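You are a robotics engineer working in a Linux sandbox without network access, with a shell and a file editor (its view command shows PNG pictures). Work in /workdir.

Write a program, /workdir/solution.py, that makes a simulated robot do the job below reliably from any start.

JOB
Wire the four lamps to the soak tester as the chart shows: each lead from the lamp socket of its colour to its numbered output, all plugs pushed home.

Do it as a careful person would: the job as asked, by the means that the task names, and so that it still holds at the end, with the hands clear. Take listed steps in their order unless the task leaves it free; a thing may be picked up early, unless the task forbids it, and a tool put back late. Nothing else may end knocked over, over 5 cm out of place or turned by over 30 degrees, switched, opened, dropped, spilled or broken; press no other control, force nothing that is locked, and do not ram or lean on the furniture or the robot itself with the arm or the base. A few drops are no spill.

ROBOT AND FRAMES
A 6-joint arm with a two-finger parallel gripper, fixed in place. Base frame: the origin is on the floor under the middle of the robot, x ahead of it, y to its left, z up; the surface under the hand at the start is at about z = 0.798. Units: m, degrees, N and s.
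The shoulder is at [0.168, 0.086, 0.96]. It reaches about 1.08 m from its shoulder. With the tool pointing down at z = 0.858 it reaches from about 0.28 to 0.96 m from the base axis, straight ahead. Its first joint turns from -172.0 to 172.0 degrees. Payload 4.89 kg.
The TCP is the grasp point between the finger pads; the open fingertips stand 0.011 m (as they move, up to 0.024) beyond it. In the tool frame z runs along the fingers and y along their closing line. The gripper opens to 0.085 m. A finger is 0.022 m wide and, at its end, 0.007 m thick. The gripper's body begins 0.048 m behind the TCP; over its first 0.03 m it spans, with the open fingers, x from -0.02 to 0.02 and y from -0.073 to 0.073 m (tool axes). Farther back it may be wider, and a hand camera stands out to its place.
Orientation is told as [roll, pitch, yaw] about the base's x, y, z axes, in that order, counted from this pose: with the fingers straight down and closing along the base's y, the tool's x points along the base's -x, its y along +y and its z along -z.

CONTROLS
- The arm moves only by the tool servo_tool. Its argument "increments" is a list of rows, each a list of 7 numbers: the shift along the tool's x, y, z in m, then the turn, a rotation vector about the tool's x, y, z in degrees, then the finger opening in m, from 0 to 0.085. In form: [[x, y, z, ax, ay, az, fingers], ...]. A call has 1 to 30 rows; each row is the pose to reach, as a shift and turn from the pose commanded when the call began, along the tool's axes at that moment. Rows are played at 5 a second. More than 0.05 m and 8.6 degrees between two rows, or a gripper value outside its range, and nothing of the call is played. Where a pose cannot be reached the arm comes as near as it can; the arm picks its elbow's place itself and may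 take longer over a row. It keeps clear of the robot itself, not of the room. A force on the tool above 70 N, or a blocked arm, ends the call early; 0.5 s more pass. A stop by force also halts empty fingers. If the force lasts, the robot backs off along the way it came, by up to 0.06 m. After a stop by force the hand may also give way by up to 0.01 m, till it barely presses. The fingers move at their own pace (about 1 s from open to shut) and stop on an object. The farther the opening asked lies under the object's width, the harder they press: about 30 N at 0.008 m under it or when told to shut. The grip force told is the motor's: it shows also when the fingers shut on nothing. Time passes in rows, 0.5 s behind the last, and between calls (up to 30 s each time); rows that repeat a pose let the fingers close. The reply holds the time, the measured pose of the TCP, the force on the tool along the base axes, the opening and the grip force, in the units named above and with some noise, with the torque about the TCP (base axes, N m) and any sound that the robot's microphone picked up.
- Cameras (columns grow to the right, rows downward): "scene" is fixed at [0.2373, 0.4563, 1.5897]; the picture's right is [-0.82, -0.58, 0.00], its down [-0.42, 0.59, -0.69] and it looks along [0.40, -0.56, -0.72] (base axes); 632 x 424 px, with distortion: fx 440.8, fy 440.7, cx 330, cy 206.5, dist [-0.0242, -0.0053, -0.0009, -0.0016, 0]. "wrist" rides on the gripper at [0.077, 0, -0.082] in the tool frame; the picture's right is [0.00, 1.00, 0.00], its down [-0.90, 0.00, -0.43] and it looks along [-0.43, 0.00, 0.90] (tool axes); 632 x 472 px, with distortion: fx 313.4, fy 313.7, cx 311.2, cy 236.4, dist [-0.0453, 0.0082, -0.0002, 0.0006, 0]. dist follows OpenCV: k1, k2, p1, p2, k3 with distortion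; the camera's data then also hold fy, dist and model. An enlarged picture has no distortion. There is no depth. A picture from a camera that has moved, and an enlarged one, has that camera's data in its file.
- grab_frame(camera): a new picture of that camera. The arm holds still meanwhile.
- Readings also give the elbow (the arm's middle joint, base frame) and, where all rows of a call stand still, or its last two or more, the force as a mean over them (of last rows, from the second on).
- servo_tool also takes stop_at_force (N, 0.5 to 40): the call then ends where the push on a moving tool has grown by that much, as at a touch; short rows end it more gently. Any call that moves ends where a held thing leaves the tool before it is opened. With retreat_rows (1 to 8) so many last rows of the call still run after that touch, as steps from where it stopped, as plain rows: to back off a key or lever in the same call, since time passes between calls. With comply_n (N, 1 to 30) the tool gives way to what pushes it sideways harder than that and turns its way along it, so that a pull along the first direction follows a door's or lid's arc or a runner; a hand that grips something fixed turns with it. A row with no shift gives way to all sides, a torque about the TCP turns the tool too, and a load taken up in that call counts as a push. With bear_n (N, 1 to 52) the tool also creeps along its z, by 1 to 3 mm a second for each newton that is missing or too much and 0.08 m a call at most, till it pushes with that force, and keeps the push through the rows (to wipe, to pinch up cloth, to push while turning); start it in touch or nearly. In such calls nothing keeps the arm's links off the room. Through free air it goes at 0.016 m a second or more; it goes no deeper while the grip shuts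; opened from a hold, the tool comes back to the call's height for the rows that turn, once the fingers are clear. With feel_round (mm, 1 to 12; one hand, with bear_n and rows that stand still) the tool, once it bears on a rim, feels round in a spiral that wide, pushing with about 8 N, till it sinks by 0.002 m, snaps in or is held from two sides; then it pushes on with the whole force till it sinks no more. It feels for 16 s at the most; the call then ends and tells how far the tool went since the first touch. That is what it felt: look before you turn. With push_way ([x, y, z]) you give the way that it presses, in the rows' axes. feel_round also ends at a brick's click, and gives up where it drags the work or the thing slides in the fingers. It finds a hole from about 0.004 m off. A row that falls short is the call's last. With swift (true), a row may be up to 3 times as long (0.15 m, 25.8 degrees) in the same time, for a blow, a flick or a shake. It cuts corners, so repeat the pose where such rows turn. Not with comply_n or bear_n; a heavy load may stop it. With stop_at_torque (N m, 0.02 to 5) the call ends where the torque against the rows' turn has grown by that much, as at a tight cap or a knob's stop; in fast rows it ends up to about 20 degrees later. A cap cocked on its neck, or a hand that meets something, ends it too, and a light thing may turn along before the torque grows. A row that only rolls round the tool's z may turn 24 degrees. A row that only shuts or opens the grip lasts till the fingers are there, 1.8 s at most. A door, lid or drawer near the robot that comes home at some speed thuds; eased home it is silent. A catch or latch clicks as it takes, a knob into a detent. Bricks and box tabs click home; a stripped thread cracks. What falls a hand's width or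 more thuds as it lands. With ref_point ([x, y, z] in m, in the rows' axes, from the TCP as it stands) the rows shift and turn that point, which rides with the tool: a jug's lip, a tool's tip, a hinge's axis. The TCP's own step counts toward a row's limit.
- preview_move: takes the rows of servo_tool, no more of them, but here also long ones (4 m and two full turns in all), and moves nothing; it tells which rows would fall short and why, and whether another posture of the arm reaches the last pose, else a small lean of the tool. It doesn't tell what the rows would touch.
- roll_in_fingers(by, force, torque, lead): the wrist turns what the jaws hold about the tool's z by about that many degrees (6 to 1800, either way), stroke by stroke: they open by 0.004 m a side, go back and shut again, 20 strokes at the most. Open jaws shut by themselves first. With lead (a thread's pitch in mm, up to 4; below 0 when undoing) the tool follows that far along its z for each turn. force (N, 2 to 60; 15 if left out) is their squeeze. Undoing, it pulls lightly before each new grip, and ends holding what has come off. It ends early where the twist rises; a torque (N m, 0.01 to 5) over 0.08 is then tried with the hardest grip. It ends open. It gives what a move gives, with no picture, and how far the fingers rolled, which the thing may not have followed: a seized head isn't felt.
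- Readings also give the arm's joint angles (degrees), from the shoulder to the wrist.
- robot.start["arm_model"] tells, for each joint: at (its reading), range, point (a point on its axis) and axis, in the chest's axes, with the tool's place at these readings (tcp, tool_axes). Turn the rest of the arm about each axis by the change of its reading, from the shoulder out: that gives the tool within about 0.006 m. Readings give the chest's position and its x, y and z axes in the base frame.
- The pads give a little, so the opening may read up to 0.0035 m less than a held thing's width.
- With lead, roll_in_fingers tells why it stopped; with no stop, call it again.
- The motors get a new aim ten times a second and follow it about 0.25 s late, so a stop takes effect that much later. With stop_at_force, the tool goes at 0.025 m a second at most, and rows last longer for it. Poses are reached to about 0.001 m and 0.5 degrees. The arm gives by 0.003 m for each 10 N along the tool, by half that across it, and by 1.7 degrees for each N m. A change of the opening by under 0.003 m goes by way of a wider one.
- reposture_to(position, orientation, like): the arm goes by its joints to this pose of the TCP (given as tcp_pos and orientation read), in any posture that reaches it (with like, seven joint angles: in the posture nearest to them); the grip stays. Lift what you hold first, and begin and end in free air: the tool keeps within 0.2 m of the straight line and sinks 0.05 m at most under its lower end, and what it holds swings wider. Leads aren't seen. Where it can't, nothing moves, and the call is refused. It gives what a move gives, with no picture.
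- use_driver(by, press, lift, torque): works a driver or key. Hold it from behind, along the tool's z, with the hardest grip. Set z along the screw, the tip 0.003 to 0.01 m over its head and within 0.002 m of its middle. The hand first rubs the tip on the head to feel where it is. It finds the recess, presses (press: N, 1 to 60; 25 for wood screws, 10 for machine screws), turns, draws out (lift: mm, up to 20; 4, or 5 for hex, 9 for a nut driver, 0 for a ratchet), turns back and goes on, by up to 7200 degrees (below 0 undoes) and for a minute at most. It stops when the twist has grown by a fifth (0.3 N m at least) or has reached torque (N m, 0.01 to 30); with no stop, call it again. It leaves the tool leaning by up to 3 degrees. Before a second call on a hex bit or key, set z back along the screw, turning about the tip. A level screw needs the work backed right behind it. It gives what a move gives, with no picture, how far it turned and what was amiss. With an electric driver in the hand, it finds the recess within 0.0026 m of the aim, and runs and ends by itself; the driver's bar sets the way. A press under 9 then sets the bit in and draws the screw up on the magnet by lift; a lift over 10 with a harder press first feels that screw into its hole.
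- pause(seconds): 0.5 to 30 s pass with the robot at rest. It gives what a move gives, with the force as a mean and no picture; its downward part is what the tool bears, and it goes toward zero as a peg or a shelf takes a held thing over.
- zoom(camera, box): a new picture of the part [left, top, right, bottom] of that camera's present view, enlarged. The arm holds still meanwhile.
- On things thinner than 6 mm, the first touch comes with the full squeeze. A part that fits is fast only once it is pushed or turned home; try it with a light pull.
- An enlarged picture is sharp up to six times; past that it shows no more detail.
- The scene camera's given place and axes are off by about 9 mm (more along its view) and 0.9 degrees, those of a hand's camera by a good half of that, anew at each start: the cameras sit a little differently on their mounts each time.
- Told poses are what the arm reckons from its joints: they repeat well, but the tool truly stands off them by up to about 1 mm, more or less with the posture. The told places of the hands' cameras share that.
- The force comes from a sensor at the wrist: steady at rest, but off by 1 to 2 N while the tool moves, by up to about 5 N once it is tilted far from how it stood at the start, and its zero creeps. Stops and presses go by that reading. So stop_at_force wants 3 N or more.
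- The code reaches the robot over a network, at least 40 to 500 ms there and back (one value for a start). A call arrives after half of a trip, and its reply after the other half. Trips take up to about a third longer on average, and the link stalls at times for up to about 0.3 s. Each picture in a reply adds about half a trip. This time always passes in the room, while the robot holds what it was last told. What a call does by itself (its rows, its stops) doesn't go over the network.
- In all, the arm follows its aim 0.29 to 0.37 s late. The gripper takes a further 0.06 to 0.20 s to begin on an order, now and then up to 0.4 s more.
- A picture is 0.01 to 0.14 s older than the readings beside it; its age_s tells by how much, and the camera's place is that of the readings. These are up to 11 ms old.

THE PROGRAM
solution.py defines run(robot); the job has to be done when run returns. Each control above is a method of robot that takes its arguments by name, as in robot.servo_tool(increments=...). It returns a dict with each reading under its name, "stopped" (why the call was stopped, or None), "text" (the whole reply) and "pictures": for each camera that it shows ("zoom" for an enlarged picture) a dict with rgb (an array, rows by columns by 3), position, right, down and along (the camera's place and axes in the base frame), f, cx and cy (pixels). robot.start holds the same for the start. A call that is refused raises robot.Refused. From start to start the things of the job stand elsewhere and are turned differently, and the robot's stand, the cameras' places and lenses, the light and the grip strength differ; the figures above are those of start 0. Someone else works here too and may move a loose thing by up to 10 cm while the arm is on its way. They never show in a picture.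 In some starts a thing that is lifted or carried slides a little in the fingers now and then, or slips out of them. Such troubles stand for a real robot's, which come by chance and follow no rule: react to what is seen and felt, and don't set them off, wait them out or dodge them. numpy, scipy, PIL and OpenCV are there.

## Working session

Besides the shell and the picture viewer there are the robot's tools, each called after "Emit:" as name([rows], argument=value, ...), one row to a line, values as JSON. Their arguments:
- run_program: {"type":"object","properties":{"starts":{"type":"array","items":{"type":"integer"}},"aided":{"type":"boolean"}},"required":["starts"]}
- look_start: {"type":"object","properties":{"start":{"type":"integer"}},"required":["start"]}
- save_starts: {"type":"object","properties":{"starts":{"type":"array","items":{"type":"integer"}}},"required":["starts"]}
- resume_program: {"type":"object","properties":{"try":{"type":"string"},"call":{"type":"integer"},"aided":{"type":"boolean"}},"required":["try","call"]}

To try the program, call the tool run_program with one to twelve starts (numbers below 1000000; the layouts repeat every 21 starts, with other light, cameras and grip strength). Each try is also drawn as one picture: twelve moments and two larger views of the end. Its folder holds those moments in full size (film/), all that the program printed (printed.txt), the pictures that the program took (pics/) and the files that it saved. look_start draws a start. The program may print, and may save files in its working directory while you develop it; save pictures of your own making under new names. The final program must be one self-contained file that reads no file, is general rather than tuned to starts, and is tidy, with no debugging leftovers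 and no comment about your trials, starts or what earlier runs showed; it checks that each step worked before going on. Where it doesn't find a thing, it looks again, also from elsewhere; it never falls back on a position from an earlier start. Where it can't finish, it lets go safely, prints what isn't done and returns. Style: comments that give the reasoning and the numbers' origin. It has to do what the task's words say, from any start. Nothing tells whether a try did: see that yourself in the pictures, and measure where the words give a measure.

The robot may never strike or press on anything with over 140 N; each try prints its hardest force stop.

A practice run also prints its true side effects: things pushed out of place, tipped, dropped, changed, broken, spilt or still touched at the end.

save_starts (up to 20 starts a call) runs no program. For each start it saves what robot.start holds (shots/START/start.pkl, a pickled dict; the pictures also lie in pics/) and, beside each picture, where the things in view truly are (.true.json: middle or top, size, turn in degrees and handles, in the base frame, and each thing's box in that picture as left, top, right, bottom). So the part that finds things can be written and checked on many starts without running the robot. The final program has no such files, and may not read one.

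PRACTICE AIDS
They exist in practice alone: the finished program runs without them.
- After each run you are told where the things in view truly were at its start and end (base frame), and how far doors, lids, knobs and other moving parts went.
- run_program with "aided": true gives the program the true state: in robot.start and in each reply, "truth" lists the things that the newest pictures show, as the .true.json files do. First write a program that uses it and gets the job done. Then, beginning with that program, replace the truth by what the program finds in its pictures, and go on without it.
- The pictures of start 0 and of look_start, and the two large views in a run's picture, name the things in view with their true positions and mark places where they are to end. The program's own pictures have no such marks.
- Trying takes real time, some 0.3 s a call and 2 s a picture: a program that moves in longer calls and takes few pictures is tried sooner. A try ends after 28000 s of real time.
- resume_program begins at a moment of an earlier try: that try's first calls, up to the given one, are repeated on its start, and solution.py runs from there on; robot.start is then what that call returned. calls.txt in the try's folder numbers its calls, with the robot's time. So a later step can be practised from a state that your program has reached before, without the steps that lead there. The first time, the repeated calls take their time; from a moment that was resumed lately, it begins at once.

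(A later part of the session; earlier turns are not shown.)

Emit:
run_program(starts=[0,1,3,4,9,10,11,13,15,16,17,19], aided=true)

```text
start 0: the program ran to its end; ended at 2017 s after 1168 calls; force stops 0; side effects: none; picture: runs/019_start0/film.png
truly, at the start (base frame, m): orange test lead middle [0.624, 0.036, 0.743]; orange plug middle [0.477, 0.023, 0.747], turned -79.0 degrees; orange plug middle [0.77, 0.027, 0.747], turned -95.0 degrees; blue test lead middle [0.605, -0.558, 0.743]; blue plug middle [0.458, -0.551, 0.747], turned -93.0 degrees; orange test lead middle [0.532, 0.064, 0.743]; orange plug middle [0.388, 0.059, 0.747], turned -87.0 degrees; orange plug middle [0.676, 0.067, 0.747], turned -89.0 degrees; blue test lead middle [0.663, -0.628, 0.743]; blue plug middle [0.52, -0.609, 0.747], turned -97.0 degrees; blue plug middle [0.806, -0.644, 0.747], turned -95.0 degrees; orange test lead middle [0.54, 0.122, 0.743]; orange plug middle [0.394, 0.115, 0.747], turned -88.0 degrees; orange plug middle [0.687, 0.127, 0.747], turned -88.0 degrees; blue test lead middle [0.571, -0.627, 0.745]; blue plug middle [0.426, -0.644, 0.747], turned -88.0 degrees
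truly, at the end (base frame, m): orange test lead middle [0.636, -0.476, 0.836]; orange plug middle [0.675, -0.47, 0.813], turned -143.0 degrees; orange plug middle [0.595, -0.41, 0.808], turned 124.0 degrees; blue test lead middle [0.585, -0.431, 0.832]; blue plug middle [0.674, -0.41, 0.814], turned -160.0 degrees; blue plug middle [0.505, -0.435, 0.814], turned -71.0 degrees; orange test lead middle [0.65, -0.285, 0.875]; orange plug middle [0.675, -0.23, 0.813], turned -158.0 degrees; orange plug middle [0.595, -0.29, 0.808], turned 116.0 degrees; blue test lead middle [0.657, -0.419, 0.847]; blue plug middle [0.595, -0.469, 0.809], turned 79.0 degrees; blue plug middle [0.675, -0.35, 0.813], turned 54.0 degrees; orange test lead middle [0.628, -0.135, 0.837]; orange plug middle [0.674, -0.17, 0.814], turned -143.0 degrees; orange plug middle [0.595, -0.05, 0.808], turned 115.0 degrees; blue test lead middle [0.617, -0.068, 0.861]
All eight leads are plugged in as the chart shows.

start 1: the program ran to its end; ended at 1386 s after 818 calls; force stops 0; side effects: none; picture: runs/019_start1/film.png
truly, at the start (base frame, m): orange test lead middle [0.6, 0.188, 0.743]; orange plug middle [0.453, 0.196, 0.747], turned -93.0 degrees; orange plug middle [0.746, 0.179, 0.747], turned -93.0 degrees; blue test lead middle [0.58, -0.406, 0.743]; blue plug middle [0.434, -0.402, 0.747], turned -91.0 degrees; blue plug middle [0.727, -0.408, 0.747], turned -91.0 degrees; orange test lead middle [0.716, 0.26, 0.743]; orange plug middle [0.573, 0.251, 0.747], turned -88.0 degrees; orange plug middle [0.859, 0.271, 0.747], turned -87.0 degrees; blue test lead middle [0.713, -0.445, 0.743]; blue plug middle [0.57, -0.443, 0.748], turned -93.0 degrees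; blue plug middle [0.857, -0.436, 0.748], turned -84.0 degrees; orange test lead middle [0.624, 0.305, 0.744]; orange plug middle [0.49, 0.365, 0.747], turned -114.0 degrees; orange plug middle [0.755, 0.238, 0.748], turned -118.0 degrees; blue test lead middle [0.637, -0.472, 0.743]
truly, at the end (base frame, m): orange test lead middle [0.687, -0.326, 0.847]; orange plug middle [0.725, -0.32, 0.813], turned -142.0 degrees; orange plug middle [0.645, -0.26, 0.808], turned 135.0 degrees; blue test lead middle [0.674, -0.269, 0.856]; blue plug middle [0.644, -0.2, 0.809], turned -96.0 degrees; blue plug middle [0.725, -0.26, 0.813], turned 30.0 degrees; orange test lead middle [0.698, -0.137, 0.874]; orange plug middle [0.725, -0.08, 0.813], turned -155.0 degrees; orange plug middle [0.645, -0.14, 0.808], turned 118.0 degrees; blue test lead middle [0.701, -0.279, 0.872]; blue plug middle [0.646, -0.32, 0.808], turned -99.0 degrees; blue plug middle [0.725, -0.2, 0.813], turned 38.0 degrees; orange test lead middle [0.685, 0.015, 0.846]; orange plug middle [0.645, 0.1, 0.808], turned -7.0 degrees; orange plug middle [0.725, -0.02, 0.813], turned 33.0 degrees; blue test lead middle [0.688, -0.145, 0.856]
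All eight leads are plugged in as the chart shows.

start 3: the program ran to its end; ended at 4249 s after 2401 calls; force stops 1, the hardest at 70 N; side effects: none; picture: runs/019_start3/film.png
truly, at the start (base frame, m): orange test lead middle [0.499, 0.125, 0.743]; orange plug middle [0.352, 0.119, 0.747], turned -88.0 degrees; orange plug middle [0.645, 0.129, 0.747], turned -88.0 degrees; blue test lead middle [0.509, -0.45, 0.743]; blue plug middle [0.362, -0.452, 0.747], turned -89.0 degrees; blue plug middle [0.656, -0.447, 0.747], turned -89.0 degrees; orange test lead middle [0.517, 0.182, 0.743]; orange plug middle [0.374, 0.192, 0.747], turned -93.0 degrees; orange plug middle [0.661, 0.175, 0.747], turned -93.0 degrees; blue test lead middle [0.507, -0.501, 0.743]; blue plug middle [0.363, -0.5, 0.747], turned -90.0 degrees; blue plug middle [0.651, -0.5, 0.747], turned -90.0 degrees; orange test lead middle [0.567, 0.256, 0.743]; orange plug middle [0.43, 0.307, 0.747], turned -109.0 degrees; orange plug middle [0.706, 0.214, 0.747], turned -101.0 degrees; blue test lead middle [0.487, -0.549, 0.743]
truly, at the end (base frame, m): orange test lead middle [0.575, -0.036, 0.853]; orange plug middle [0.545, 0.05, 0.808], turned -152.0 degrees; orange plug middle [0.625, -0.07, 0.813], turned 123.0 degrees; blue test lead middle [0.574, -0.318, 0.844]; blue plug middle [0.625, -0.31, 0.813], turned -152.0 degrees; blue plug middle [0.545, -0.25, 0.808], turned 114.0 degrees; orange test lead middle [0.585, -0.371, 0.839]; orange plug middle [0.625, -0.37, 0.813], turned -158.0 degrees; orange plug middle [0.545, -0.31, 0.808], turned 141.0 degrees; blue test lead middle [0.604, -0.328, 0.87]; blue plug middle [0.625, -0.25, 0.813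], turned -153.0 degrees; blue plug middle [0.545, -0.37, 0.808], turned 118.0 degrees; orange test lead middle [0.611, -0.061, 0.861]; orange plug middle [0.545, -0.07, 0.808], turned -8.0 degrees; orange plug middle [0.625, -0.01, 0.813], turned 34.0 degrees; blue test lead middle [0.589, -0.194, 0.847]
Not done: lamp A, blue lead, to output 1.

start 4: the program ran to its end; ended at 10543 s after 6292 calls; force stops 2, the hardest at 70 N; side effects: sk orange lead0 b on the floor; picture: runs/019_start4/film.png
truly, at the start (base frame, m): orange test lead middle [0.49, 0.128, 0.743]; orange plug middle [0.343, 0.128, 0.747], turned -89.0 degrees; orange plug middle [0.637, 0.13, 0.747], turned -87.0 degrees; blue test lead middle [0.578, -0.465, 0.743]; blue plug middle [0.432, -0.478, 0.747], turned -85.0 degrees; blue plug middle [0.725, -0.451, 0.747], turned -85.0 degrees; orange test lead middle [0.606, 0.139, 0.743]; orange plug middle [0.463, 0.151, 0.747], turned -94.0 degrees; orange plug middle [0.749, 0.127, 0.747], turned -95.0 degrees; blue test lead middle [0.495, -0.488, 0.743]; blue plug middle [0.352, -0.496, 0.747], turned -86.0 degrees; blue plug middle [0.639, -0.478, 0.747], turned -86.0 degrees; orange test lead middle [0.551, 0.193, 0.743]; orange plug middle [0.405, 0.213, 0.747], turned -98.0 degrees; orange plug middle [0.696, 0.172, 0.747], turned -98.0 degrees; blue test lead middle [0.55, -0.555, 0.743]
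truly, at the end (base frame, m): orange test lead middle [0.221, -0.155, 0.033]; orange plug middle [0.343, -0.086, 0.008], turned -53.0 degrees; blue test lead middle [0.606, -0.337, 0.859]; blue plug middle [0.625, -0.251, 0.813], turned -145.0 degrees; blue plug middle [0.545, -0.37, 0.808], turned 104.0 degrees; orange test lead middle [0.585, -0.375, 0.846]; orange plug middle [0.625, -0.37, 0.813], turned -155.0 degrees; orange plug middle [0.545, -0.31, 0.808], turned 140.0 degrees; blue test lead middle [0.578, -0.316, 0.841]; blue plug middle [0.625, -0.311, 0.814], turned -153.0 degrees; blue plug middle [0.544, -0.25, 0.809], turned 116.0 degrees; orange test lead middle [0.607, -0.182, 0.872]; orange plug middle [0.625, -0.13, 0.813], turned -142.0 degrees; orange plug middle [0.545, -0.19, 0.808], turned 102.0 degrees; blue test lead middle [0.586, -0.195, 0.857]; blue plug middle [0.544, -0.13, 0.808], turned -78.0 degrees
Not done: lamp B, orange lead, to output 2.

start 9: the program ran to its end; ended at 1514 s after 804 calls; force stops 0; side effects: none; picture: runs/019_start9/film.png
truly, at the start (base frame, m): orange test lead middle [0.558, -0.279, 0.743]; orange plug middle [0.455, -0.175, 0.747], turned -136.0 degrees; orange plug middle [0.66, -0.385, 0.747], turned -136.0 degrees; blue test lead middle [0.133, -0.709, 0.743]; blue plug middle [0.026, -0.609, 0.747], turned -133.0 degrees; blue plug middle [0.241, -0.809, 0.747], turned -133.0 degrees; orange test lead middle [0.589, -0.254, 0.743]; orange plug middle [0.491, -0.149, 0.747], turned -137.0 degrees; orange plug middle [0.689, -0.358, 0.747], turned -137.0 degrees; blue test lead middle [0.179, -0.797, 0.743]; blue plug middle [0.082, -0.69, 0.747], turned -137.0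 degrees; blue plug middle [0.277, -0.902, 0.747], turned -137.0 degrees; orange test lead middle [0.708, -0.315, 0.743]; orange plug middle [0.613, -0.202, 0.747], turned -140.0 degrees; orange plug middle [0.801, -0.428, 0.747], turned -140.0 degrees; blue test lead middle [0.105, -0.795, 0.743]
truly, at the end (base frame, m): orange test lead middle [0.263, -0.715, 0.841]; orange plug middle [0.287, -0.739, 0.813], turned 171.0 degrees; orange plug middle [0.272, -0.64, 0.808], turned 143.0 degrees; blue test lead middle [0.289, -0.667, 0.846]; blue plug middle [0.329, -0.696, 0.813], turned 163.0 degrees; blue plug middle [0.315, -0.597, 0.808], turned 81.0 degrees; orange test lead middle [0.396, -0.588, 0.876]; orange plug middle [0.456, -0.569, 0.814], turned 156.0 degrees; orange plug middle [0.357, -0.555, 0.808], turned 75.0 degrees; blue test lead middle [0.299, -0.693, 0.872]; blue plug middle [0.23, -0.682, 0.808], turned -123.0 degrees; blue plug middle [0.371, -0.654, 0.813], turned -14.0 degrees; orange test lead middle [0.491, -0.506, 0.874]; orange plug middle [0.541, -0.484, 0.814], turned 164.0 degrees; orange plug middle [0.442, -0.47, 0.808], turned 85.0 degrees; blue test lead middle [0.385, -0.589, 0.855]
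All eight leads are plugged in as the chart shows.

start 10: the program ran to its end; ended at 5718 s after 3967 calls; force stops 0; side effects: none; picture: runs/019_start10/film.png
truly, at the start (base frame, m): orange test lead middle [0.299, 0.404, 0.743]; orange plug middle [0.194, 0.302, 0.747], turned -46.0 degrees; orange plug middle [0.406, 0.506, 0.747], turned -46.0 degrees; blue test lead middle [0.722, 0.001, 0.743]; blue plug middle [0.622, -0.106, 0.747], turned -42.0 degrees; blue plug middle [0.82, 0.11, 0.747], turned -42.0 degrees; orange test lead middle [0.34, 0.508, 0.744]; orange plug middle [0.229, 0.416, 0.747], turned -48.0 degrees; orange plug middle [0.458, 0.589, 0.747], turned -56.0 degrees; blue test lead middle [0.729, -0.047, 0.743]; blue plug middle [0.63, -0.151, 0.747], turned -44.0 degrees; blue plug middle [0.828, 0.058, 0.747], turned -44.0 degrees; orange test lead middle [0.235, 0.468, 0.743]; orange plug middle [0.156, 0.345, 0.747], turned -30.0 degrees; orange plug middle [0.321, 0.586, 0.747], turned -35.0 degrees; blue test lead middle [0.787, -0.064, 0.743]
truly, at the end (base frame, m): orange test lead middle [0.395, 0.364, 0.83]; orange plug middle [0.353, 0.426, 0.762], turned 102.0 degrees; orange plug middle [0.368, 0.297, 0.814], turned -113.0 degrees; blue test lead middle [0.673, 0.152, 0.849]; blue plug middle [0.697, 0.187, 0.813], turned -108.0 degrees; blue plug middle [0.598, 0.173, 0.808], turned 171.0 degrees; orange test lead middle [0.717, 0.116, 0.847]; orange plug middle [0.739, 0.145, 0.813], turned -81.0 degrees; orange plug middle [0.641, 0.131, 0.809], turned 167.0 degrees; blue test lead middle [0.702, 0.159, 0.853]; blue plug middle [0.683, 0.089, 0.808], turned -24.0 degrees; blue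 plug middle [0.654, 0.23, 0.813], turned 71.0 degrees; orange test lead middle [0.593, 0.262, 0.867]; orange plug middle [0.569, 0.315, 0.813], turned -96.0 degrees; orange plug middle [0.555, 0.216, 0.808], turned -179.0 degrees; blue test lead middle [0.576, 0.246, 0.846]
Not done: lamp B, orange lead, to output 2.

start 11: the program ran to its end; ended at 11755 s after 6582 calls; force stops 11, the hardest at 70 N; side effects: sk orange lead0 a on the floor; sk orange lead0 b on the floor; picture: runs/019_start11/film.png
truly, at the start (base frame, m): orange test lead middle [0.608, 0.073, 0.743]; orange plug middle [0.461, 0.075, 0.747], turned -91.0 degrees; orange plug middle [0.755, 0.07, 0.747], turned -91.0 degrees; blue test lead middle [0.711, -0.487, 0.743]; blue plug middle [0.565, -0.492, 0.747], turned -88.0 degrees; blue plug middle [0.858, -0.48, 0.747], turned -88.0 degrees; orange test lead middle [0.736, 0.146, 0.743]; orange plug middle [0.593, 0.141, 0.747], turned -87.0 degrees; orange plug middle [0.88, 0.155, 0.747], turned -85.0 degrees; blue test lead middle [0.687, -0.558, 0.745]; blue plug middle [0.546, -0.536, 0.747], turned -102.0 degrees; blue plug middle [0.831, -0.56, 0.747], turned -91.0 degrees; orange test lead middle [0.693, 0.214, 0.744]; orange plug middle [0.548, 0.187, 0.747], turned -82.0 degrees; orange plug middle [0.838, 0.237, 0.747], turned -82.0 degrees; blue test lead middle [0.641, -0.551, 0.743]
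truly, at the end (base frame, m): orange plug middle [0.401, -0.188, 0.008], turned -102.0 degrees; blue test lead middle [0.678, -0.248, 0.839]; blue plug middle [0.725, -0.24, 0.813], turned -144.0 degrees; blue plug middle [0.645, -0.18, 0.808], turned 80.0 degrees; orange test lead middle [0.68, -0.42, 0.834]; orange plug middle [0.725, -0.42, 0.813], turned -157.0 degrees; orange plug middle [0.645, -0.36, 0.809], turned 135.0 degrees; blue test lead middle [0.709, -0.379, 0.865]; blue plug middle [0.644, -0.42, 0.809], turned -63.0 degrees; blue plug middle [0.725, -0.3, 0.813], turned 31.0 degrees; orange test lead middle [0.684, -0.08, 0.844]; orange plug middle [0.725, -0.06, 0.813], turned -17.0 degrees; orange plug middle [0.645, -0.12, 0.808], turned -55.0 degrees; blue test lead middle [0.682, -0.356, 0.838]; blue plug middle [0.644, -0.3, 0.809], turned -30.0 degrees; blue plug middle [0.725, -0.36, 0.813], turned 36.0 degrees
Not done: lamp C, orange lead, to output 4.

start 13: the program ran to its end; ended at 1646 s after 842 calls; force stops 0; side effects: none; picture: runs/019_start13/film.png
truly, at the start (base frame, m): orange test lead middle [0.329, 0.455, 0.743]; orange plug middle [0.22, 0.357, 0.747], turned -48.0 degrees; orange plug middle [0.439, 0.552, 0.747], turned -48.0 degrees; blue test lead middle [0.755, 0.043, 0.743]; blue plug middle [0.657, -0.066, 0.747], turned -42.0 degrees; blue plug middle [0.853, 0.152, 0.747], turned -42.0 degrees; orange test lead middle [0.301, 0.487, 0.743]; orange plug middle [0.199, 0.386, 0.747], turned -45.0 degrees; orange plug middle [0.402, 0.589, 0.747], turned -45.0 degrees; blue test lead middle [0.795, 0.027, 0.743]; blue plug middle [0.696, -0.078, 0.747], turned -43.0 degrees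; blue plug middle [0.892, 0.132, 0.747], turned -43.0 degrees; orange test lead middle [0.304, 0.59, 0.743]; orange plug middle [0.215, 0.472, 0.747], turned -37.0 degrees; orange plug middle [0.393, 0.706, 0.747], turned -37.0 degrees; blue test lead middle [0.9, 0.07, 0.743]
truly, at the end (base frame, m): orange test lead middle [0.745, 0.15, 0.832]; orange plug middle [0.774, 0.18, 0.813], turned -95.0 degrees; orange plug middle [0.675, 0.166, 0.809], turned 178.0 degrees; blue test lead middle [0.708, 0.195, 0.845]; blue plug middle [0.732, 0.223, 0.813], turned -106.0 degrees; blue plug middle [0.633, 0.208, 0.808], turned -137.0 degrees; orange test lead middle [0.629, 0.291, 0.874]; orange plug middle [0.605, 0.35, 0.813], turned -114.0 degrees; orange plug middle [0.591, 0.251, 0.808], turned 180.0 degrees; blue test lead middle [0.737, 0.201, 0.86]; blue plug middle [0.718, 0.124, 0.808], turned -13.0 degrees; blue plug middle [0.69, 0.265, 0.813], turned 75.0 degrees; orange test lead middle [0.507, 0.384, 0.856]; orange plug middle [0.562, 0.392, 0.813], turned -97.0 degrees; orange plug middle [0.421, 0.42, 0.808], turned 140.0 degrees; blue test lead middle [0.625, 0.278, 0.853]
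All eight leads are plugged in as the chart shows.

start 15: the program ran to its end; ended at 2250 s after 1383 calls; force stops 0; side effects: none; picture: runs/019_start15/film.png
truly, at the start (base frame, m): orange test lead middle [0.629, 0.075, 0.743]; orange plug middle [0.482, 0.079, 0.747], turned -92.0 degrees; orange plug middle [0.775, 0.069, 0.747], turned -92.0 degrees; blue test lead middle [0.703, -0.534, 0.743]; blue plug middle [0.56, -0.501, 0.747], turned -103.0 degrees; blue plug middle [0.846, -0.566, 0.747], turned -103.0 degrees; orange test lead middle [0.71, 0.119, 0.743]; orange plug middle [0.566, 0.11, 0.747], turned -86.0 degrees; orange plug middle [0.853, 0.129, 0.747], turned -86.0 degrees; blue test lead middle [0.586, -0.541, 0.743]; blue plug middle [0.442, -0.534, 0.747], turned -92.0 degrees; blue plug middle [0.729, -0.545, 0.747], turned -92.0 degrees; orange test lead middle [0.646, 0.222, 0.745]; orange plug middle [0.511, 0.165, 0.747], turned -66.0 degrees; orange plug middle [0.783, 0.275, 0.747], turned -74.0 degrees; blue test lead middle [0.589, -0.586, 0.743]
truly, at the end (base frame, m): orange test lead middle [0.678, -0.089, 0.855]; orange plug middle [0.725, -0.12, 0.814], turned -151.0 degrees; orange plug middle [0.645, 0.0, 0.808], turned 88.0 degrees; blue test lead middle [0.706, -0.386, 0.855]; blue plug middle [0.725, -0.3, 0.813], turned -154.0 degrees; blue plug middle [0.645, -0.42, 0.808], turned 110.0 degrees; orange test lead middle [0.685, -0.426, 0.849]; orange plug middle [0.725, -0.42, 0.813], turned -158.0 degrees; orange plug middle [0.645, -0.36, 0.808], turned 133.0 degrees; blue test lead middle [0.679, -0.368, 0.845]; blue plug middle [0.725, -0.36, 0.813], turned -154.0 degrees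; blue plug middle [0.644, -0.3, 0.808], turned 120.0 degrees; orange test lead middle [0.704, -0.234, 0.871]; orange plug middle [0.725, -0.18, 0.813], turned -176.0 degrees; orange plug middle [0.645, -0.24, 0.808], turned 160.0 degrees; blue test lead middle [0.689, -0.245, 0.856]
All eight leads are plugged in as the chart shows.

start 16: the program ran to its end; ended at 10588 s after 7802 calls; force stops 1, the hardest at 70 N; side effects: sk orange lead2 b on the floor; sk blue lead3 a on the floor; sk orange lead2 a is still touched; picture: runs/019_start16/film.png
truly, at the start (base frame, m): orange test lead middle [0.485, -0.22, 0.743]; orange plug middle [0.388, -0.109, 0.747], turned -137.0 degrees; orange plug middle [0.571, -0.339, 0.747], turned -146.0 degrees; blue test lead middle [0.034, -0.652, 0.746]; blue plug middle [-0.058, -0.54, 0.747], turned -133.0 degrees; blue plug middle [0.078, -0.787, 0.747], turned -172.0 degrees; orange test lead middle [0.557, -0.263, 0.743]; orange plug middle [0.464, -0.153, 0.747], turned -135.0 degrees; orange plug middle [0.639, -0.381, 0.747], turned -149.0 degrees; blue test lead middle [0.145, -0.73, 0.743]; blue plug middle [0.027, -0.65, 0.747], turned -130.0 degrees; blue plug middle [0.272, -0.798, 0.747], turned -115.0 degrees; orange test lead middle [0.561, -0.187, 0.743]; orange plug middle [0.474, -0.069, 0.747], turned -144.0 degrees; orange plug middle [0.648, -0.306, 0.747], turned -144.0 degrees; blue test lead middle [0.06, -0.717, 0.743]
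truly, at the end (base frame, m): orange test lead middle [0.184, -0.646, 0.845]; orange plug middle [0.216, -0.668, 0.813], turned 175.0 degrees; orange plug middle [0.201, -0.569, 0.808], turned 89.0 degrees; blue test lead middle [0.222, -0.602, 0.855]; blue plug middle [0.258, -0.626, 0.813], turned -149.0 degrees; blue plug middle [0.244, -0.527, 0.808], turned 26.0 degrees; orange test lead middle [0.324, -0.528, 0.863]; orange plug middle [0.386, -0.498, 0.813], turned 156.0 degrees; orange plug middle [0.286, -0.484, 0.808], turned 71.0 degrees; blue test lead middle [0.455, -0.394, 0.871]; blue plug middle [0.512, -0.371, 0.815], turned -61.0 degrees; blue plug middle [0.413, -0.358, 0.81], turned 126.0 degrees; orange test lead middle [0.122, -0.125, 0.113]; orange plug middle [0.096, -0.069, 0.149], turned -64.0 degrees; orange plug middle [0.156, -0.224, 0.027], turned -13.0 degrees; blue test lead middle [0.313, -0.516, 0.852]
Not done: lamp D, blue lead, to output 6.

start 17: the program ran to its end; ended at 7819 s after 4642 calls; force stops 4, the hardest at 70 N; side effects: none; picture: runs/019_start17/film.png
truly, at the start (base frame, m): orange test lead middle [0.631, 0.233, 0.743]; orange plug middle [0.485, 0.229, 0.747], turned -89.0 degrees; orange plug middle [0.778, 0.236, 0.747], turned -89.0 degrees; blue test lead middle [0.671, -0.338, 0.743]; blue plug middle [0.526, -0.358, 0.747], turned -82.0 degrees; blue plug middle [0.817, -0.317, 0.747], turned -82.0 degrees; orange test lead middle [0.625, 0.273, 0.743]; orange plug middle [0.481, 0.276, 0.747], turned -91.0 degrees; orange plug middle [0.768, 0.273, 0.747], turned -91.0 degrees; blue test lead middle [0.604, -0.392, 0.743]; blue plug middle [0.461, -0.404, 0.747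], turned -85.0 degrees; blue plug middle [0.747, -0.377, 0.747], turned -85.0 degrees; orange test lead middle [0.582, 0.33, 0.743]; orange plug middle [0.436, 0.318, 0.747], turned -86.0 degrees; orange plug middle [0.728, 0.34, 0.747], turned -86.0 degrees; blue test lead middle [0.582, -0.444, 0.743]
truly, at the end (base frame, m): orange test lead middle [0.705, 0.039, 0.863]; orange plug middle [0.725, 0.09, 0.814], turned 29.0 degrees; orange plug middle [0.646, 0.03, 0.809], turned 28.0 degrees; blue test lead middle [0.706, -0.231, 0.869]; blue plug middle [0.725, -0.15, 0.813], turned -143.0 degrees; blue plug middle [0.645, -0.27, 0.808], turned 95.0 degrees; orange test lead middle [0.685, -0.276, 0.849]; orange plug middle [0.725, -0.27, 0.813], turned -159.0 degrees; orange plug middle [0.646, -0.21, 0.809], turned 140.0 degrees; blue test lead middle [0.68, -0.217, 0.857]; blue plug middle [0.644, -0.15, 0.809], turned -82.0 degrees; blue plug middle [0.725, -0.21, 0.814], turned 27.0 degrees; orange test lead middle [0.707, -0.082, 0.872]; orange plug middle [0.725, -0.03, 0.813], turned -142.0 degrees; orange plug middle [0.645, -0.09, 0.808], turned 116.0 degrees; blue test lead middle [0.687, -0.093, 0.85]
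Not done: lamp A, blue lead, to output 1.

start 19: the program ran to its end; ended at 1049 s after 585 calls; force stops 0; side effects: none; picture: runs/019_start19/film.png
truly, at the start (base frame, m): orange test lead middle [0.623, 0.086, 0.744]; orange plug middle [0.476, 0.074, 0.747], turned -86.0 degrees; orange plug middle [0.768, 0.107, 0.748], turned -77.0 degrees; blue test lead middle [0.624, -0.505, 0.743]; blue plug middle [0.478, -0.502, 0.747], turned -91.0 degrees; blue plug middle [0.771, -0.507, 0.747], turned -91.0 degrees; orange test lead middle [0.699, 0.102, 0.743]; orange plug middle [0.564, 0.151, 0.747], turned -109.0 degrees; orange plug middle [0.835, 0.055, 0.747], turned -108.0 degrees; blue test lead middle [0.7, -0.541, 0.743]; blue plug middle [0.557, -0.552, 0.747], turned -85.0 degrees; blue plug middle [0.843, -0.528, 0.747], turned -85.0 degrees; orange test lead middle [0.634, 0.19, 0.743]; orange plug middle [0.488, 0.187, 0.747], turned -89.0 degrees; orange plug middle [0.781, 0.192, 0.747], turned -89.0 degrees; blue test lead middle [0.674, -0.589, 0.743]
truly, at the end (base frame, m): orange test lead middle [0.687, -0.427, 0.851]; orange plug middle [0.725, -0.42, 0.813], turned -143.0 degrees; orange plug middle [0.645, -0.36, 0.808], turned 128.0 degrees; blue test lead middle [0.702, -0.38, 0.872]; blue plug middle [0.725, -0.3, 0.813], turned -160.0 degrees; blue plug middle [0.645, -0.42, 0.808], turned 105.0 degrees; orange test lead middle [0.696, -0.237, 0.875]; orange plug middle [0.725, -0.18, 0.813], turned -150.0 degrees; orange plug middle [0.645, -0.24, 0.808], turned 94.0 degrees; blue test lead middle [0.671, -0.367, 0.854]; blue plug middle [0.644, -0.3, 0.808], turned -101.0 degrees; blue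 plug middle [0.725, -0.36, 0.813], turned 38.0 degrees; orange test lead middle [0.681, -0.086, 0.851]; orange plug middle [0.725, -0.12, 0.813], turned -140.0 degrees; orange plug middle [0.645, 0.0, 0.808], turned 112.0 degrees; blue test lead middle [0.685, -0.244, 0.857]
All eight leads are plugged in as the chart shows.
```

```bash
cd /workdir; df -h . | tail -1; du -sh runs; for s in 0 1 9 13 15 19; do echo "== $s"; grep -E "PRINT|STOP|REACH|PREVIEW|> nudge|> lay_out|> unplug|> set_down|inspect .*\{|END|thud" runs/019_start$s/log.txt | cut -c1-170; done
```

```text
/dev/vda        252G  5.7G   76G   7% /
4.2G	runs
== 0
[270s c152 p30] PRINT Output 6: the free end cannot be gripped where it lies.
[275s c156 p30] > unplug 13
[368s c207 p33] PRINT Output 6: the pin does not find the socket.
[369s c208 p33] > set_down
[394s c228 p38] > lay_out blue [ 0.494 -0.139  0.806]
[404s c234 p40] > lay_out blue [ 0.495 -0.379  0.806]
[535s c305 p52] PRINT Output 6: the plug is not seen between the pads.
[537s c306 p52] > set_down
[751s c425 p74] > nudge Plug(c=[-0.115 -0.     0.008] pin=[-0.923  0.086 -0.375] s=0.70) [. .] 11
[872s c495 p86] > nudge Plug(c=[-0.098  0.119  0.011] pin=[-0.503  0.775  0.383] s=0.56) [. .] 10
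[898s c511 p88] PRINT Output 3: the free end cannot be gripped where it lies.
[903s c515 p88] > unplug 10
[964s c550 p94] PRINT Output 3: the free end cannot be gripped where it lies.
[969s c554 p94] > unplug 10
[1025s c583 p98] PRINT Output 3: the free end cannot be gripped where it lies.
[1030s c587 p98] > unplug 10
[1183s c670 p112] > nudge Plug(c=[-0.099  0.118  0.011] pin=[-0.468  0.794  0.388] s=0.59) [. .] 9
[1255s c716 p120] > lay_out blue [ 0.595 -0.619  0.739]
[1300s c740 p123] PRINT Output 1: a blue lead had to be moved by its cord first.
[1328s c758 p127] PRINT Output 1: the fingers shut to 3.1 mm, which is no plug.
[1346s c771 p130] > lay_out blue [ 0.494 -0.139  0.806]
[1356s c777 p132] > lay_out blue [ 0.495 -0.379  0.806]
[1378s c790 p135] PRINT Output 1: the fingers landed on something.
[1401s c806 p139] PRINT Output 1: the blue plug is not where it was.
[1424s c822 p143] PRINT Output 1: the blue plug is not where it was.
[1442s c838 p147] > lay_out blue [ 0.494 -0.139  0.806]
[1452s c844 p149] > lay_out blue [ 0.495 -0.379  0.806]
[1571s c903 p159] PRINT Output 1: the free end cannot be gripped where it lies.
[1576s c907 p159] > unplug 8
[1628s c933 p162] PRINT Output 1: the free end cannot be gripped where it lies.
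[1633s c937 p162] > unplug 8
[1711s c979 p169] PRINT Output 1: the plug sits badly in the fingers.
[1712s c980 p169] > set_down
[1724s c988 p170] PRINT Output 1: the free end cannot be gripped where it lies.
[1729s c992 p170] > unplug 8
[1790s c1024 p175] PRINT Output 1: the free end cannot be gripped where it lies.
[1795s c1028 p175] > unplug 8
[1854s c1060 p180] PRINT Output 1: the free end cannot be gripped where it lies.
[1859s c1064 p180] > unplug 8
[1950s c1114 p187] inspect 0 45 0.18 {0}
[1955s c1120 p189] inspect 0 45 -0.06 {12}
[1958s c1123 p190] inspect 0 45 -0.18 {7}
[1962s c1126 p191] inspect -30 40 0.18 {0}
[1965s c1129 p192] inspect -30 40 -0.06 {12}
[1971s c1135 p194] inspect 30 40 0.18 {0}
[1977s c1141 p196] inspect 0 28 0.18 {0}
[1981s c1144 p197] inspect -60 45 0.18 {0}
[1986s c1147 p198] inspect 60 45 0.18 {0}
[1986s c1147 p198] > unplug 0
[2017s c1168 p201] PRINT All eight leads are plugged in as the chart shows.
[2017s c1168 p201] END real 3053
== 1
[77s c47 p12] PRINT Output 8: the free end cannot be gripped where it lies.
[82s c51 p12] > unplug 15
[138s c81 p16] PRINT Output 8: the free end cannot be gripped where it lies.
[142s c85 p16] > unplug 15
[384s c220 p38] PRINT Output 6: the free end cannot be gripped where it lies.
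[389s c224 p38] > unplug 13
[632s c361 p60] > nudge Plug(c=[-0.115 -0.001  0.007] pin=[-0.925  0.082 -0.37 ] s=0.75) [. .] 11
[847s c489 p82] PRINT Output 2: the free end cannot be gripped where it lies.
[852s c493 p82] > unplug 9
[915s c531 p89] PRINT Output 2: the free end cannot be gripped where it lies.
[920s c535 p89] > unplug 9
[976s c565 p93] PRINT Output 2: the free end cannot be gripped where it lies.
[981s c569 p93] > unplug 9
[1131s c653 p107] PRINT Output 1: the free end cannot be gripped where it lies.
[1136s c657 p107] > unplug 8
[1193s c689 p112] PRINT Output 1: the free end cannot be gripped where it lies.
[1198s c693 p112] > unplug 8
[1249s c720 p115] PRINT Output 1: the free end cannot be gripped where it lies.
[1254s c724 p115] > unplug 8
[1340s c774 p122] inspect 0 45 0.18 {0, 9}
[1343s c777 p123] inspect 0 45 0.06 {2, 3}
[1346s c780 p124] inspect 0 45 -0.06 {12}
[1348s c783 p125] inspect 0 45 -0.18 {7, 15}
[1352s c786 p126] inspect -30 40 0.18 {0}
[1354s c789 p127] inspect -30 40 0.06 {2, 3}
[1363s c798 p130] inspect 30 40 0.18 {0}
[1366s c801 p131] inspect 30 40 0.06 {2, 3}
[1369s c804 p132] inspect 0 28 0.18 {0}
[1371s c807 p133] inspect 0 28 0.06 {2, 3}
[1375s c810 p134] inspect -60 45 0.18 {0}
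[1386s c818 p136] PRINT All eight leads are plugged in as the chart shows.
[1386s c818 p136] END real 2293
== 9
[86s c46 p11] PRINT Output 8: the free end cannot be gripped where it lies.
[92s c50 p11] > unplug 15
[172s c90 p17] PRINT Output 8: the plug sits badly in the fingers.
[174s c91 p17] > set_down
[191s c102 p19] PRINT Output 8: the free end cannot be gripped where it lies.
[197s c106 p19] > unplug 15
[352s c184 p30] PRINT Output 7: the free end cannot be gripped where it lies.
[358s c188 p30] > unplug 14
[420s c218 p34] PRINT Output 7: the free end cannot be gripped where it lies.
[426s c222 p34] > unplug 14
[487s c252 p38] PRINT Output 7: the free end cannot be gripped where it lies.
[493s c256 p38] > unplug 14
[660s c342 p52] PRINT Output 6: the free end cannot be gripped where it lies.
[666s c346 p52] > unplug 13
[734s c381 p58] PRINT Output 6: the blue plug is not where it was.
[774s c407 p65] PRINT Output 6: the plug is not seen between the pads.
[776s c408 p65] > set_down
[998s c524 p84] PRINT Output 4: the free end cannot be gripped where it lies.
[1004s c528 p84] > unplug 11
[1276s c671 p108] PRINT Output 2: the free end cannot be gripped where it lies.
[1282s c675 p108] > unplug 9
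[1489s c784 p125] inspect 0 45 0.06 {10}
[1493s c787 p126] inspect 0 45 -0.06 {12}
[1496s c790 p127] inspect 0 45 -0.18 {6, 15}
[1506s c799 p130] inspect -30 40 -0.18 {6}
[1514s c804 p131] PRINT All eight leads are plugged in as the chart shows.
[1514s c804 p131] END real 2211
== 13
[87s c46 p11] PRINT Output 8: the free end cannot be gripped where it lies.
[93s c50 p11] > unplug 15
[250s c127 p22] PRINT Output 7: the free end cannot be gripped where it lies.
[256s c131 p22] > unplug 14
[338s c171 p28] PRINT Output 7: the plug sits badly in the fingers.
[340s c172 p28] > set_down
[357s c183 p30] PRINT Output 7: the free end cannot be gripped where it lies.
[363s c187 p30] > unplug 14
[425s c217 p34] PRINT Output 7: the free end cannot be gripped where it lies.
[432s c221 p34] > unplug 14
[495s c253 p39] PRINT Output 7: the free end cannot be gripped where it lies.
[501s c257 p39] > unplug 14
[563s c287 p43] PRINT Output 7: the free end cannot be gripped where it lies.
[569s c291 p43] > unplug 14
[938s c476 p72] PRINT Output 4: the free end cannot be gripped where it lies.
[944s c480 p72] > unplug 11
[1211s c615 p93] PRINT Output 2: the free end cannot be gripped where it lies.
[1217s c619 p93] > unplug 9
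[1384s c699 p105] PRINT Output 1: the free end cannot be gripped where it lies.
[1390s c703 p105] > unplug 8
[1452s c733 p109] PRINT Output 1: the free end cannot be gripped where it lies.
[1458s c737 p109] > unplug 8
[1515s c764 p112] PRINT Output 1: the free end cannot be gripped where it lies.
[1521s c768 p112] > unplug 8
[1625s c825 p121] inspect 0 45 0.06 {10}
[1628s c828 p122] inspect 0 45 -0.06 {12}
[1631s c831 p123] inspect 0 45 -0.18 {15}
[1645s c842 p126] PRINT All eight leads are plugged in as the chart shows.
[1645s c842 p126] END real 2426
== 15
[72s c48 p12] PRINT Output 8: the free end cannot be gripped where it lies.
[77s c52 p12] > unplug 15
[209s c131 p24] PRINT Output 7: the free end cannot be gripped where it lies.
[213s c135 p24] > unplug 14
[265s c164 p28] PRINT Output 7: the free end cannot be gripped where it lies.
[269s c168 p28] > unplug 14
[402s c246 p40] PRINT Output 6: the free end cannot be gripped where it lies.
[407s c250 p40] > unplug 13
[806s c495 p83] PRINT Output 2: the free end cannot be gripped where it lies.
[810s c499 p83] > unplug 9
[951s c581 p96] PRINT Output 1: the free end cannot be gripped where it lies.
[956s c585 p96] > unplug 8
[1008s c615 p100] PRINT Output 1: the free end cannot be gripped where it lies.
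[1012s c619 p100] > unplug 8
[1060s c646 p103] PRINT Output 1: the free end cannot be gripped where it lies.
[1064s c650 p103] > unplug 8
[1113s c677 p106] PRINT Output 1: the free end cannot be gripped where it lies.
[1117s c681 p106] > unplug 8
[1170s c711 p110] PRINT Output 1: the free end cannot be gripped where it lies.
[1175s c715 p110] > unplug 8
[1227s c745 p114] PRINT Output 1: the free end cannot be gripped where it lies.
[1231s c749 p114] > unplug 8
[1285s c781 p119] PRINT Output 1: the free end cannot be gripped where it lies.
[1290s c785 p119] > unplug 8
[1342s c815 p123] PRINT Output 1: the free end cannot be gripped where it lies.
[1346s c819 p123] > unplug 8
[1399s c849 p127] PRINT Output 1: the free end cannot be gripped where it lies.
[1403s c853 p127] > unplug 8
[1456s c883 p131] PRINT Output 1: the free end cannot be gripped where it lies.
[1460s c887 p131] > unplug 8
[1512s c917 p135] PRINT Output 1: the free end cannot be gripped where it lies.
[1517s c921 p135] > unplug 8
[1568s c950 p139] PRINT Output 1: the free end cannot be gripped where it lies.
[1577s c957 p140] inspect 0 45 0.18 {9}
[1579s c960 p141] inspect 0 45 0.06 {3}
[1584s c966 p143] inspect 0 45 -0.18 {15}
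[1599s c981 p148] PRINT Output 1: the free end cannot be gripped where it lies.
[1604s c985 p148] > unplug 8
[1655s c1014 p152] PRINT Output 1: the free end cannot be gripped where it lies.
[1660s c1018 p152] > unplug 8
[1712s c1048 p156] PRINT Output 1: the free end cannot be gripped where it lies.
[1716s c1052 p156] > unplug 8
[1763s c1078 p159] PRINT Output 1: the free end cannot be gripped where it lies.
[1767s c1082 p159] > unplug 8
[1820s c1112 p163] PRINT Output 1: the free end cannot be gripped where it lies.
[1824s c1116 p163] > unplug 8
[1878s c1148 p168] PRINT Output 1: the free end cannot be gripped where it lies.
[1883s c1152 p168] > unplug 8
[1930s c1179 p171] PRINT Output 1: the free end cannot be gripped where it lies.
[1935s c1183 p171] > unplug 8
[1988s c1213 p175] PRINT Output 1: the free end cannot be gripped where it lies.
[1992s c1217 p175] > unplug 8
[2040s c1244 p178] PRINT Output 1: the free end cannot be gripped where it lies.
[2044s c1248 p178] > unplug 8
[2093s c1275 p181] PRINT Output 1: the free end cannot be gripped where it lies.
[2097s c1279 p181] > unplug 8
[2145s c1306 p184] PRINT Output 1: the free end cannot be gripped where it lies.
[2150s c1310 p184] > unplug 8
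[2238s c1369 p194] inspect 0 45 0.06 {10, 3}
[2242s c1375 p196] inspect 0 45 -0.18 {15}
[2250s c1383 p198] PRINT All eight leads are plugged in as the chart shows.
[2250s c1383 p198] END real 3367
== 19
[269s c148 p29] PRINT Output 6: the free end cannot be gripped where it lies.
[274s c152 p29] > unplug 13
[516s c279 p49] > nudge Plug(c=[-0.116 -0.001  0.007] pin=[-0.901  0.087 -0.426] s=0.68) [. .] 11
[823s c444 p76] PRINT Output 1: the free end cannot be gripped where it lies.
[828s c448 p76] > unplug 8
[884s c477 p80] PRINT Output 1: the free end cannot be gripped where it lies.
[890s c481 p80] > unplug 8
[990s c541 p91] inspect 0 45 0.18 {1}
[998s c550 p94] inspect 0 45 -0.18 {15}
[1002s c553 p95] inspect -30 40 0.18 {1}
[1009s c559 p97] inspect 30 40 0.18 {1}
[1012s c562 p98] inspect 0 28 0.18 {1}
[1016s c565 p99] inspect -60 45 0.18 {1}
[1022s c568 p100] inspect 60 45 0.18 {1}
[1022s c568 p100] > unplug 1
[1049s c585 p101] PRINT All eight leads are plugged in as the chart shows.
[1049s c585 p101] END real 1602
```

```bash
cd /workdir && for s in 3 4 10 11 16 17; do echo "== $s"; grep -E "PRINT|STOP|REACH|PREVIEW|> nudge|> lay_out|> set_down|thud" runs/019_start$s/log.txt | sed -E 's/^\[[^]]*\] //; s/Plug\(.*//; s/\[.*//' | sort | uniq -c | sort -rn | head -14 | cut -c1-150; tail -1 runs/019_start$s/log.txt; done
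```

```text
== 3
     36 PRINT Output 1: the free end cannot be gripped where it lies.
      4 PRINT Output 5: the free end cannot be gripped where it lies.
      4 > nudge 
      3 PRINT Output 8: the free end cannot be gripped where it lies.
      3 PRINT Output 7: the free end cannot be gripped where it lies.
      3 > set_down
      2 PRINT Output 5: the fingers landed on something.
      2 PRINT Output 3: there is no room for the fingers at the orange plug.
      1 STOP stopped in row 1: the force on the tool passed its limit at 70 N (the readings are from after the stop); the commanded pose is now the me
      1 PRINT Output 8: there is no room for the fingers at the orange plug.
      1 PRINT Output 8: the fingers missed the cord.
      1 PRINT Output 6: the pin does not find the socket.
      1 PRINT Output 6: the free end cannot be gripped where it lies.
      1 PRINT Output 3: the plug sits badly in the fingers.
[4249s c2401 p345] END real 6320
== 4
    345 > lay_out orange 
     51 PRINT Output 2: no loose orange lead can be had.
     21 > set_down
      9 PRINT Output 3: the plug is not seen between the pads.
      5 PRINT Output 3: the fingers shut to 0.0 mm, which is no plug.
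      4 PRINT Output 2: the plug sits badly in the fingers.
      4 > lay_out blue 
      3 PRINT Output 8: the free end cannot be gripped where it lies.
      3 PRINT Output 3: no clear way to the next place.
      3 PRINT Output 2: there is no room for the fingers at the orange plug.
      3 PRINT Output 2: the fingers landed on something.
      2 STOP stopped in row 5: the force on the tool passed its limit at 70 N (the readings are from after the stop); the commanded pose is now the me
      2 SOUND heard: thud, thud
      2 PRINT Output 6: the free end cannot be gripped where it lies.
[10543s c6292 p1657] END real 15016
== 10
    127 > lay_out orange 
     61 > set_down
     52 PRINT Output 2: no clear way to lift the lead.
     10 PREVIEW row 15 (row 15: the arm would meet the robot's body; short by 0.018 m and 0.0 degrees; no clear posture reaches the last pose from her
      9 PREVIEW row 15 (row 15: the arm would meet the robot's body; short by 0.004 m and 0.0 degrees; no clear posture reaches the last pose from her
      9 PREVIEW row 13 (row 13: the arm would meet the robot's body; short by 0.029 m and 0.0 degrees; no clear posture reaches the last pose from her
      8 PREVIEW row 13 (row 13: the arm would meet the robot's body; short by 0.021 m and 0.0 degrees; no clear posture reaches the last pose from her
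      7 PREVIEW row 15 (row 15: the arm would meet the robot's body; short by 0.034 m and 0.0 degrees; no clear posture reaches the last pose from her
      7 PREVIEW row 14 (row 14: the arm would meet the robot's body; short by 0.038 m and 0.0 degrees; no clear posture reaches the last pose from her
      7 PREVIEW row 14 (row 14: the arm would meet the robot's body; short by 0.035 m and 0.0 degrees; no clear posture reaches the last pose from her
      6 PRINT Output 2: no clear way to the next place.
      6 PREVIEW row 15 (row 15: the arm would meet the robot's body; short by 0.033 m and 0.0 degrees; no clear posture reaches the last pose from her
      6 PREVIEW row 14, 15 (row 14: the arm would meet the robot's body; short by 0.019 m and 0.0 degrees; no clear posture reaches the last pose from
      6 PREVIEW row 14 (row 14: the arm would meet the robot's body; short by 0.022 m and 0.0 degrees; no clear posture reaches the last pose from her
[5718s c3967 p732] END real 7870
== 11
    364 > lay_out orange 
     27 PRINT Output 4: no loose orange lead can be had.
     27 PRINT Output 2: no loose orange lead can be had.
     12 PRINT Output 4: the free end cannot be gripped where it lies.
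      9 > set_down
      9 > nudge 
      5 PRINT Output 2: the free end cannot be gripped where it lies.
      4 STOP stopped in row 5: the force on the tool passed its limit at 70 N (the readings are from after the stop); the commanded pose is now the me
      4 PRINT Output 4: the fingers landed on something.
      4 PRINT Output 1: the free end cannot be gripped where it lies.
      3 STOP stopped in row 4: the force on the tool passed its limit at 70 N (the readings are from after the stop); the commanded pose is now the me
      3 PRINT Output 7: the free end cannot be gripped where it lies.
      3 PRINT Output 6: the free end cannot be gripped where it lies.
      3 PRINT Output 4: the plug is not seen between the pads.
[11755s c6582 p1667] END real 14687
== 16
    292 > lay_out blue 
    253 > lay_out orange 
     48 PRINT Output 6: no loose blue lead can be had.
     42 PRINT Output 3: no loose orange lead can be had.
     19 > set_down
     12 PREVIEW row 2, 3, 4, 5, 6 (row 2: the arm would meet the robot's body; short by 0.039 m and 6.0 degrees; no clear posture reaches the last pos
     12 PREVIEW row 2, 3, 4, 5 (row 2: the arm would meet the robot's body; short by 0.039 m and 0.0 degrees; another posture of the arm reaches the l
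     10 > nudge 
      9 PRINT Output 3: the free end cannot be gripped where it lies.
      8 PRINT Output 6: the way is not clear.
      6 PRINT Output 6: the free end cannot be gripped where it lies.
      6 PREVIEW row 11, 12, 13 (row 11: the arm would meet the robot's body; short by 0.004 m and 3.0 degrees; no clear posture reaches the last pose 
      4 PRINT Output 1: the free end cannot be gripped where it lies.
      4 PREVIEW row 11, 12, 13 (row 11: the arm would meet the robot's body; short by 0.004 m and 2.0 degrees; no clear posture reaches the last pose 
[10588s c7802 p1965] END real 23961
== 17
    139 > lay_out orange 
     44 PRINT Output 2: the fingers landed on something.
     35 PRINT Output 1: the free end cannot be gripped where it lies.
      2 STOP stopped in row 5: the force on the tool passed its limit at 70 N (the readings are from after the stop); the commanded pose is now the me
      2 REACH 
      2 PRINT Output 6: the free end cannot be gripped where it lies.
      2 PRINT Output 2: a move ended early: stopped in row 5: the force on the tool passed its limit at 70 N (the readings are from after the stop); t
      2 PRINT Output 2: a move ended early: out of reach.
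      2 PRINT Output 1: the pin does not find the socket.
      2 > set_down
      2 > lay_out blue 
      1 STOP stopped in row 4: the force on the tool passed its limit at 70 N (the readings are from after the stop); the commanded pose is now the me
      1 STOP stopped in row 3: the force on the tool passed its limit at 70 N (the readings are from after the stop); the commanded pose is now the me
      1 PRINT Output 8: the free end cannot be gripped where it lies.
[7819s c4642 p954] END real 9709
```

```bash
cd /workdir && sed -n 1,60p runs/019_start19/log.txt | cut -c1-220
```

```text
[17s c13 p5] CAL [0.64527, -0.2099, 0.79482, -0.03588] [0.00413, -0.0011, 0.00365, 0.19155, 0.54833, 0.30589] [1.0122685432434082, 1.0262067317962646, 0.9623989462852478]
[20s c16 p6] CHART {10: 0, 8: 1, 9: 2, 12: 3, 11: 4, 14: 5, 15: 6, 13: 7} [ 0.199 -0.052 -0.056] -5.5938
[20s c16 p6] > wire 15
[24s c19 p7] table [('Plug(c=[-0.17   0.283 -0.049] pin=[-0.97  -0.242  0.   ] s=0.00)', 1.1), ('Plug(c=[ 0.19   0.263 -0.049] pin=[ 0.665 -0.747  0.   ] s=0.00)', 3.8), ('Plug(c=[ 0.125  0.317 -0.049] pin=[0.974 0.225 0
[24s c19 p7] > pick Grip(c=[-0.17   0.283 -0.049] pin=[-0.97  -0.242  0.   ] cost=1.1 held=[-3.129  0.    22.501] 40) 15
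[30s c22 p8] pick sees Plug(c=[-0.17   0.284 -0.049] pin=[-0.998 -0.062  0.   ] s=0.96) ['TRUE c=[-0.169  0.284 -0.048] yaw=4 tilt=90']
[30s c22 p8] > take Grip(c=[-0.17   0.283 -0.049] pin=[-0.972 -0.234  0.   ] cost=1.1 held=[-3.129 -0.    22.501] 40)
[35s c25 p8] closed 0.0148 [ 0.23 -0.79  2.17]
[35s c25 p8] > lay 15 0
[53s c30 p9] < hanging [ 0.034 -0.05  -0.216]
[62s c33 p9] > plug_in 15
[64s c35 p10] held: slide 0.7 depth 1.7 y 0.3 tilt 1.1
[66s c37 p11] held: slide -0.1 depth 1.1 y 0.6 tilt 0.3
[66s c37 p11] ring [-0.542  0.232]
[70s c39 p11] push 4.5 [-0.169 -0.091 -2.71 ] [-3.99 -0.96  0.86]
[72s c40 p11] SOUND heard: snap
[72s c40 p11] push 15.5 [-0.136 -0.261 -9.893] [-5.06 -0.3   7.67]
[73s c41 p11] push 10.5 [-0.269 -0.265 -9.91 ] [-3.53 -1.23 -0.48]
[80s c47 p12] top ['TRUE c=[-0.061 -0.212  0.019] yaw=306 tilt=92']
[85s c50 p13] side Plug(c=[-0.06  -0.212  0.018] pin=[-0.633  0.773  0.039] s=0.85)
[85s c50 p13] > pick Grip(c=[-0.06  -0.212  0.018] pin=[-0.633  0.773  0.039] cost=2.1 held=[-1.555  0.    22.9  ] 49) 6 .
[91s c53 p14] pick sees Plug(c=[-0.06  -0.212  0.019] pin=[-0.634  0.773  0.028] s=0.87) ['TRUE c=[-0.061 -0.212  0.019] yaw=126 tilt=92']
[91s c53 p14] > take Grip(c=[-0.06  -0.212  0.019] pin=[-0.634  0.773  0.028] cost=1.5 held=[-1.555  0.    22.9  ] 49)
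[96s c56 p14] closed 0.0148 [-0.02 -0.18  0.71]
[101s c58 p14] > plug_in 6
[103s c60 p15] held: slide 0.3 depth -0.7 y -0.1 tilt -0.9
[103s c60 p15] ring [-1.261 -0.363]
[107s c62 p15] push 4.5 [-0.396 -0.331 -3.145] [-2.58 -1.87  1.19]
[109s c63 p15] SOUND heard: snap
[109s c63 p15] push 15.5 [  0.021  -0.342 -10.274] [-2.49 -1.25  9.67]
[111s c64 p15] push 10.5 [  0.016  -0.312 -10.245] [-2.28 -2.33  0.81]
[114s c67 p15] > wire 14
[118s c70 p16] table [('Plug(c=[-0.168 -0.292 -0.049] pin=[-1.     0.015 -0.   ] s=0.00)', 1.0), ('Plug(c=[ 0.128 -0.297 -0.049] pin=[ 1.    -0.021  0.   ] s=0.00)', 4.2), ('Plug(c=[ 0.2   -0.318 -0.049] pin=[0.997 0.076
[118s c70 p16] > pick Grip(c=[ 0.2   -0.318 -0.049] pin=[0.997 0.076 0.   ] cost=0.0 held=[-3.129 -0.    22.501] 40) 14
[124s c73 p17] pick sees Plug(c=[ 0.2   -0.318 -0.049] pin=[0.997 0.082 0.   ] s=1.00) ['TRUE c=[ 0.198 -0.318 -0.048] yaw=5 tilt=90']
[124s c73 p17] > take Grip(c=[ 0.2   -0.318 -0.049] pin=[0.997 0.082 0.   ] cost=0.0 held=[-3.129  0.    22.501] 40)
[129s c76 p17] closed 0.0148 [-0.16 -0.5   0.95]
[129s c76 p17] > lay 14 0
[147s c81 p18] < hanging [ 0.025 -0.061 -0.211]
[156s c84 p18] > plug_in 14
[157s c86 p19] held: slide -1.5 depth 0.6 y 0.5 tilt -1.2
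[157s c86 p19] ring [-0.502 -0.004]
[161s c88 p19] push 4.5 [ 0.354 -0.022 -2.964] [-2.02 -2.48  0.56]
[163s c89 p19] SOUND heard: snap
[163s c89 p19] push 15.5 [ 0.549 -0.091 -9.574] [-4.35 -1.04  8.47]
[165s c90 p19] push 10.5 [ 0.448 -0.073 -9.626] [-2.54 -1.93 -0.51]
[172s c96 p20] top ['TRUE c=[-0.127 -0.187  0.019] yaw=160 tilt=87']
[177s c99 p21] side Plug(c=[-0.126 -0.188  0.018] pin=[-0.944  0.321 -0.07 ] s=0.87)
[177s c99 p21] > pick Grip(c=[-0.126 -0.188  0.018] pin=[-0.944  0.321 -0.07 ] cost=0.7 held=[-3.895 -0.    23.144] 40) 5 .
[183s c102 p22] pick sees Plug(c=[-0.126 -0.187  0.018] pin=[-0.941  0.338 -0.028] s=0.71) ['TRUE c=[-0.127 -0.187  0.019] yaw=160 tilt=87']
[183s c102 p22] > take Grip(c=[-0.126 -0.187  0.018] pin=[-0.941  0.338 -0.028] cost=0.0 held=[-3.129 -0.    22.501] 40)
[188s c105 p22] closed 0.0148 [-0.04  0.6  -0.47]
[193s c107 p22] > plug_in 5
[195s c109 p23] held: slide 0.4 depth -0.3 y -0.0 tilt -3.6
[195s c109 p23] ring [-0.523 -0.307]
[198s c111 p23] push 4.5 [-0.049 -0.011 -2.949] [-1.24 -1.66  2.73]
[200s c112 p23] SOUND heard: snap
[200s c112 p23] push 15.5 [ 0.219 -0.02  -9.927] [-2.31 -0.21 12.41]
[202s c113 p23] push 10.5 [ 0.184 -0.011 -9.979] [-1.19 -1.31  1.61]
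[205s c116 p23] > wire 13
```

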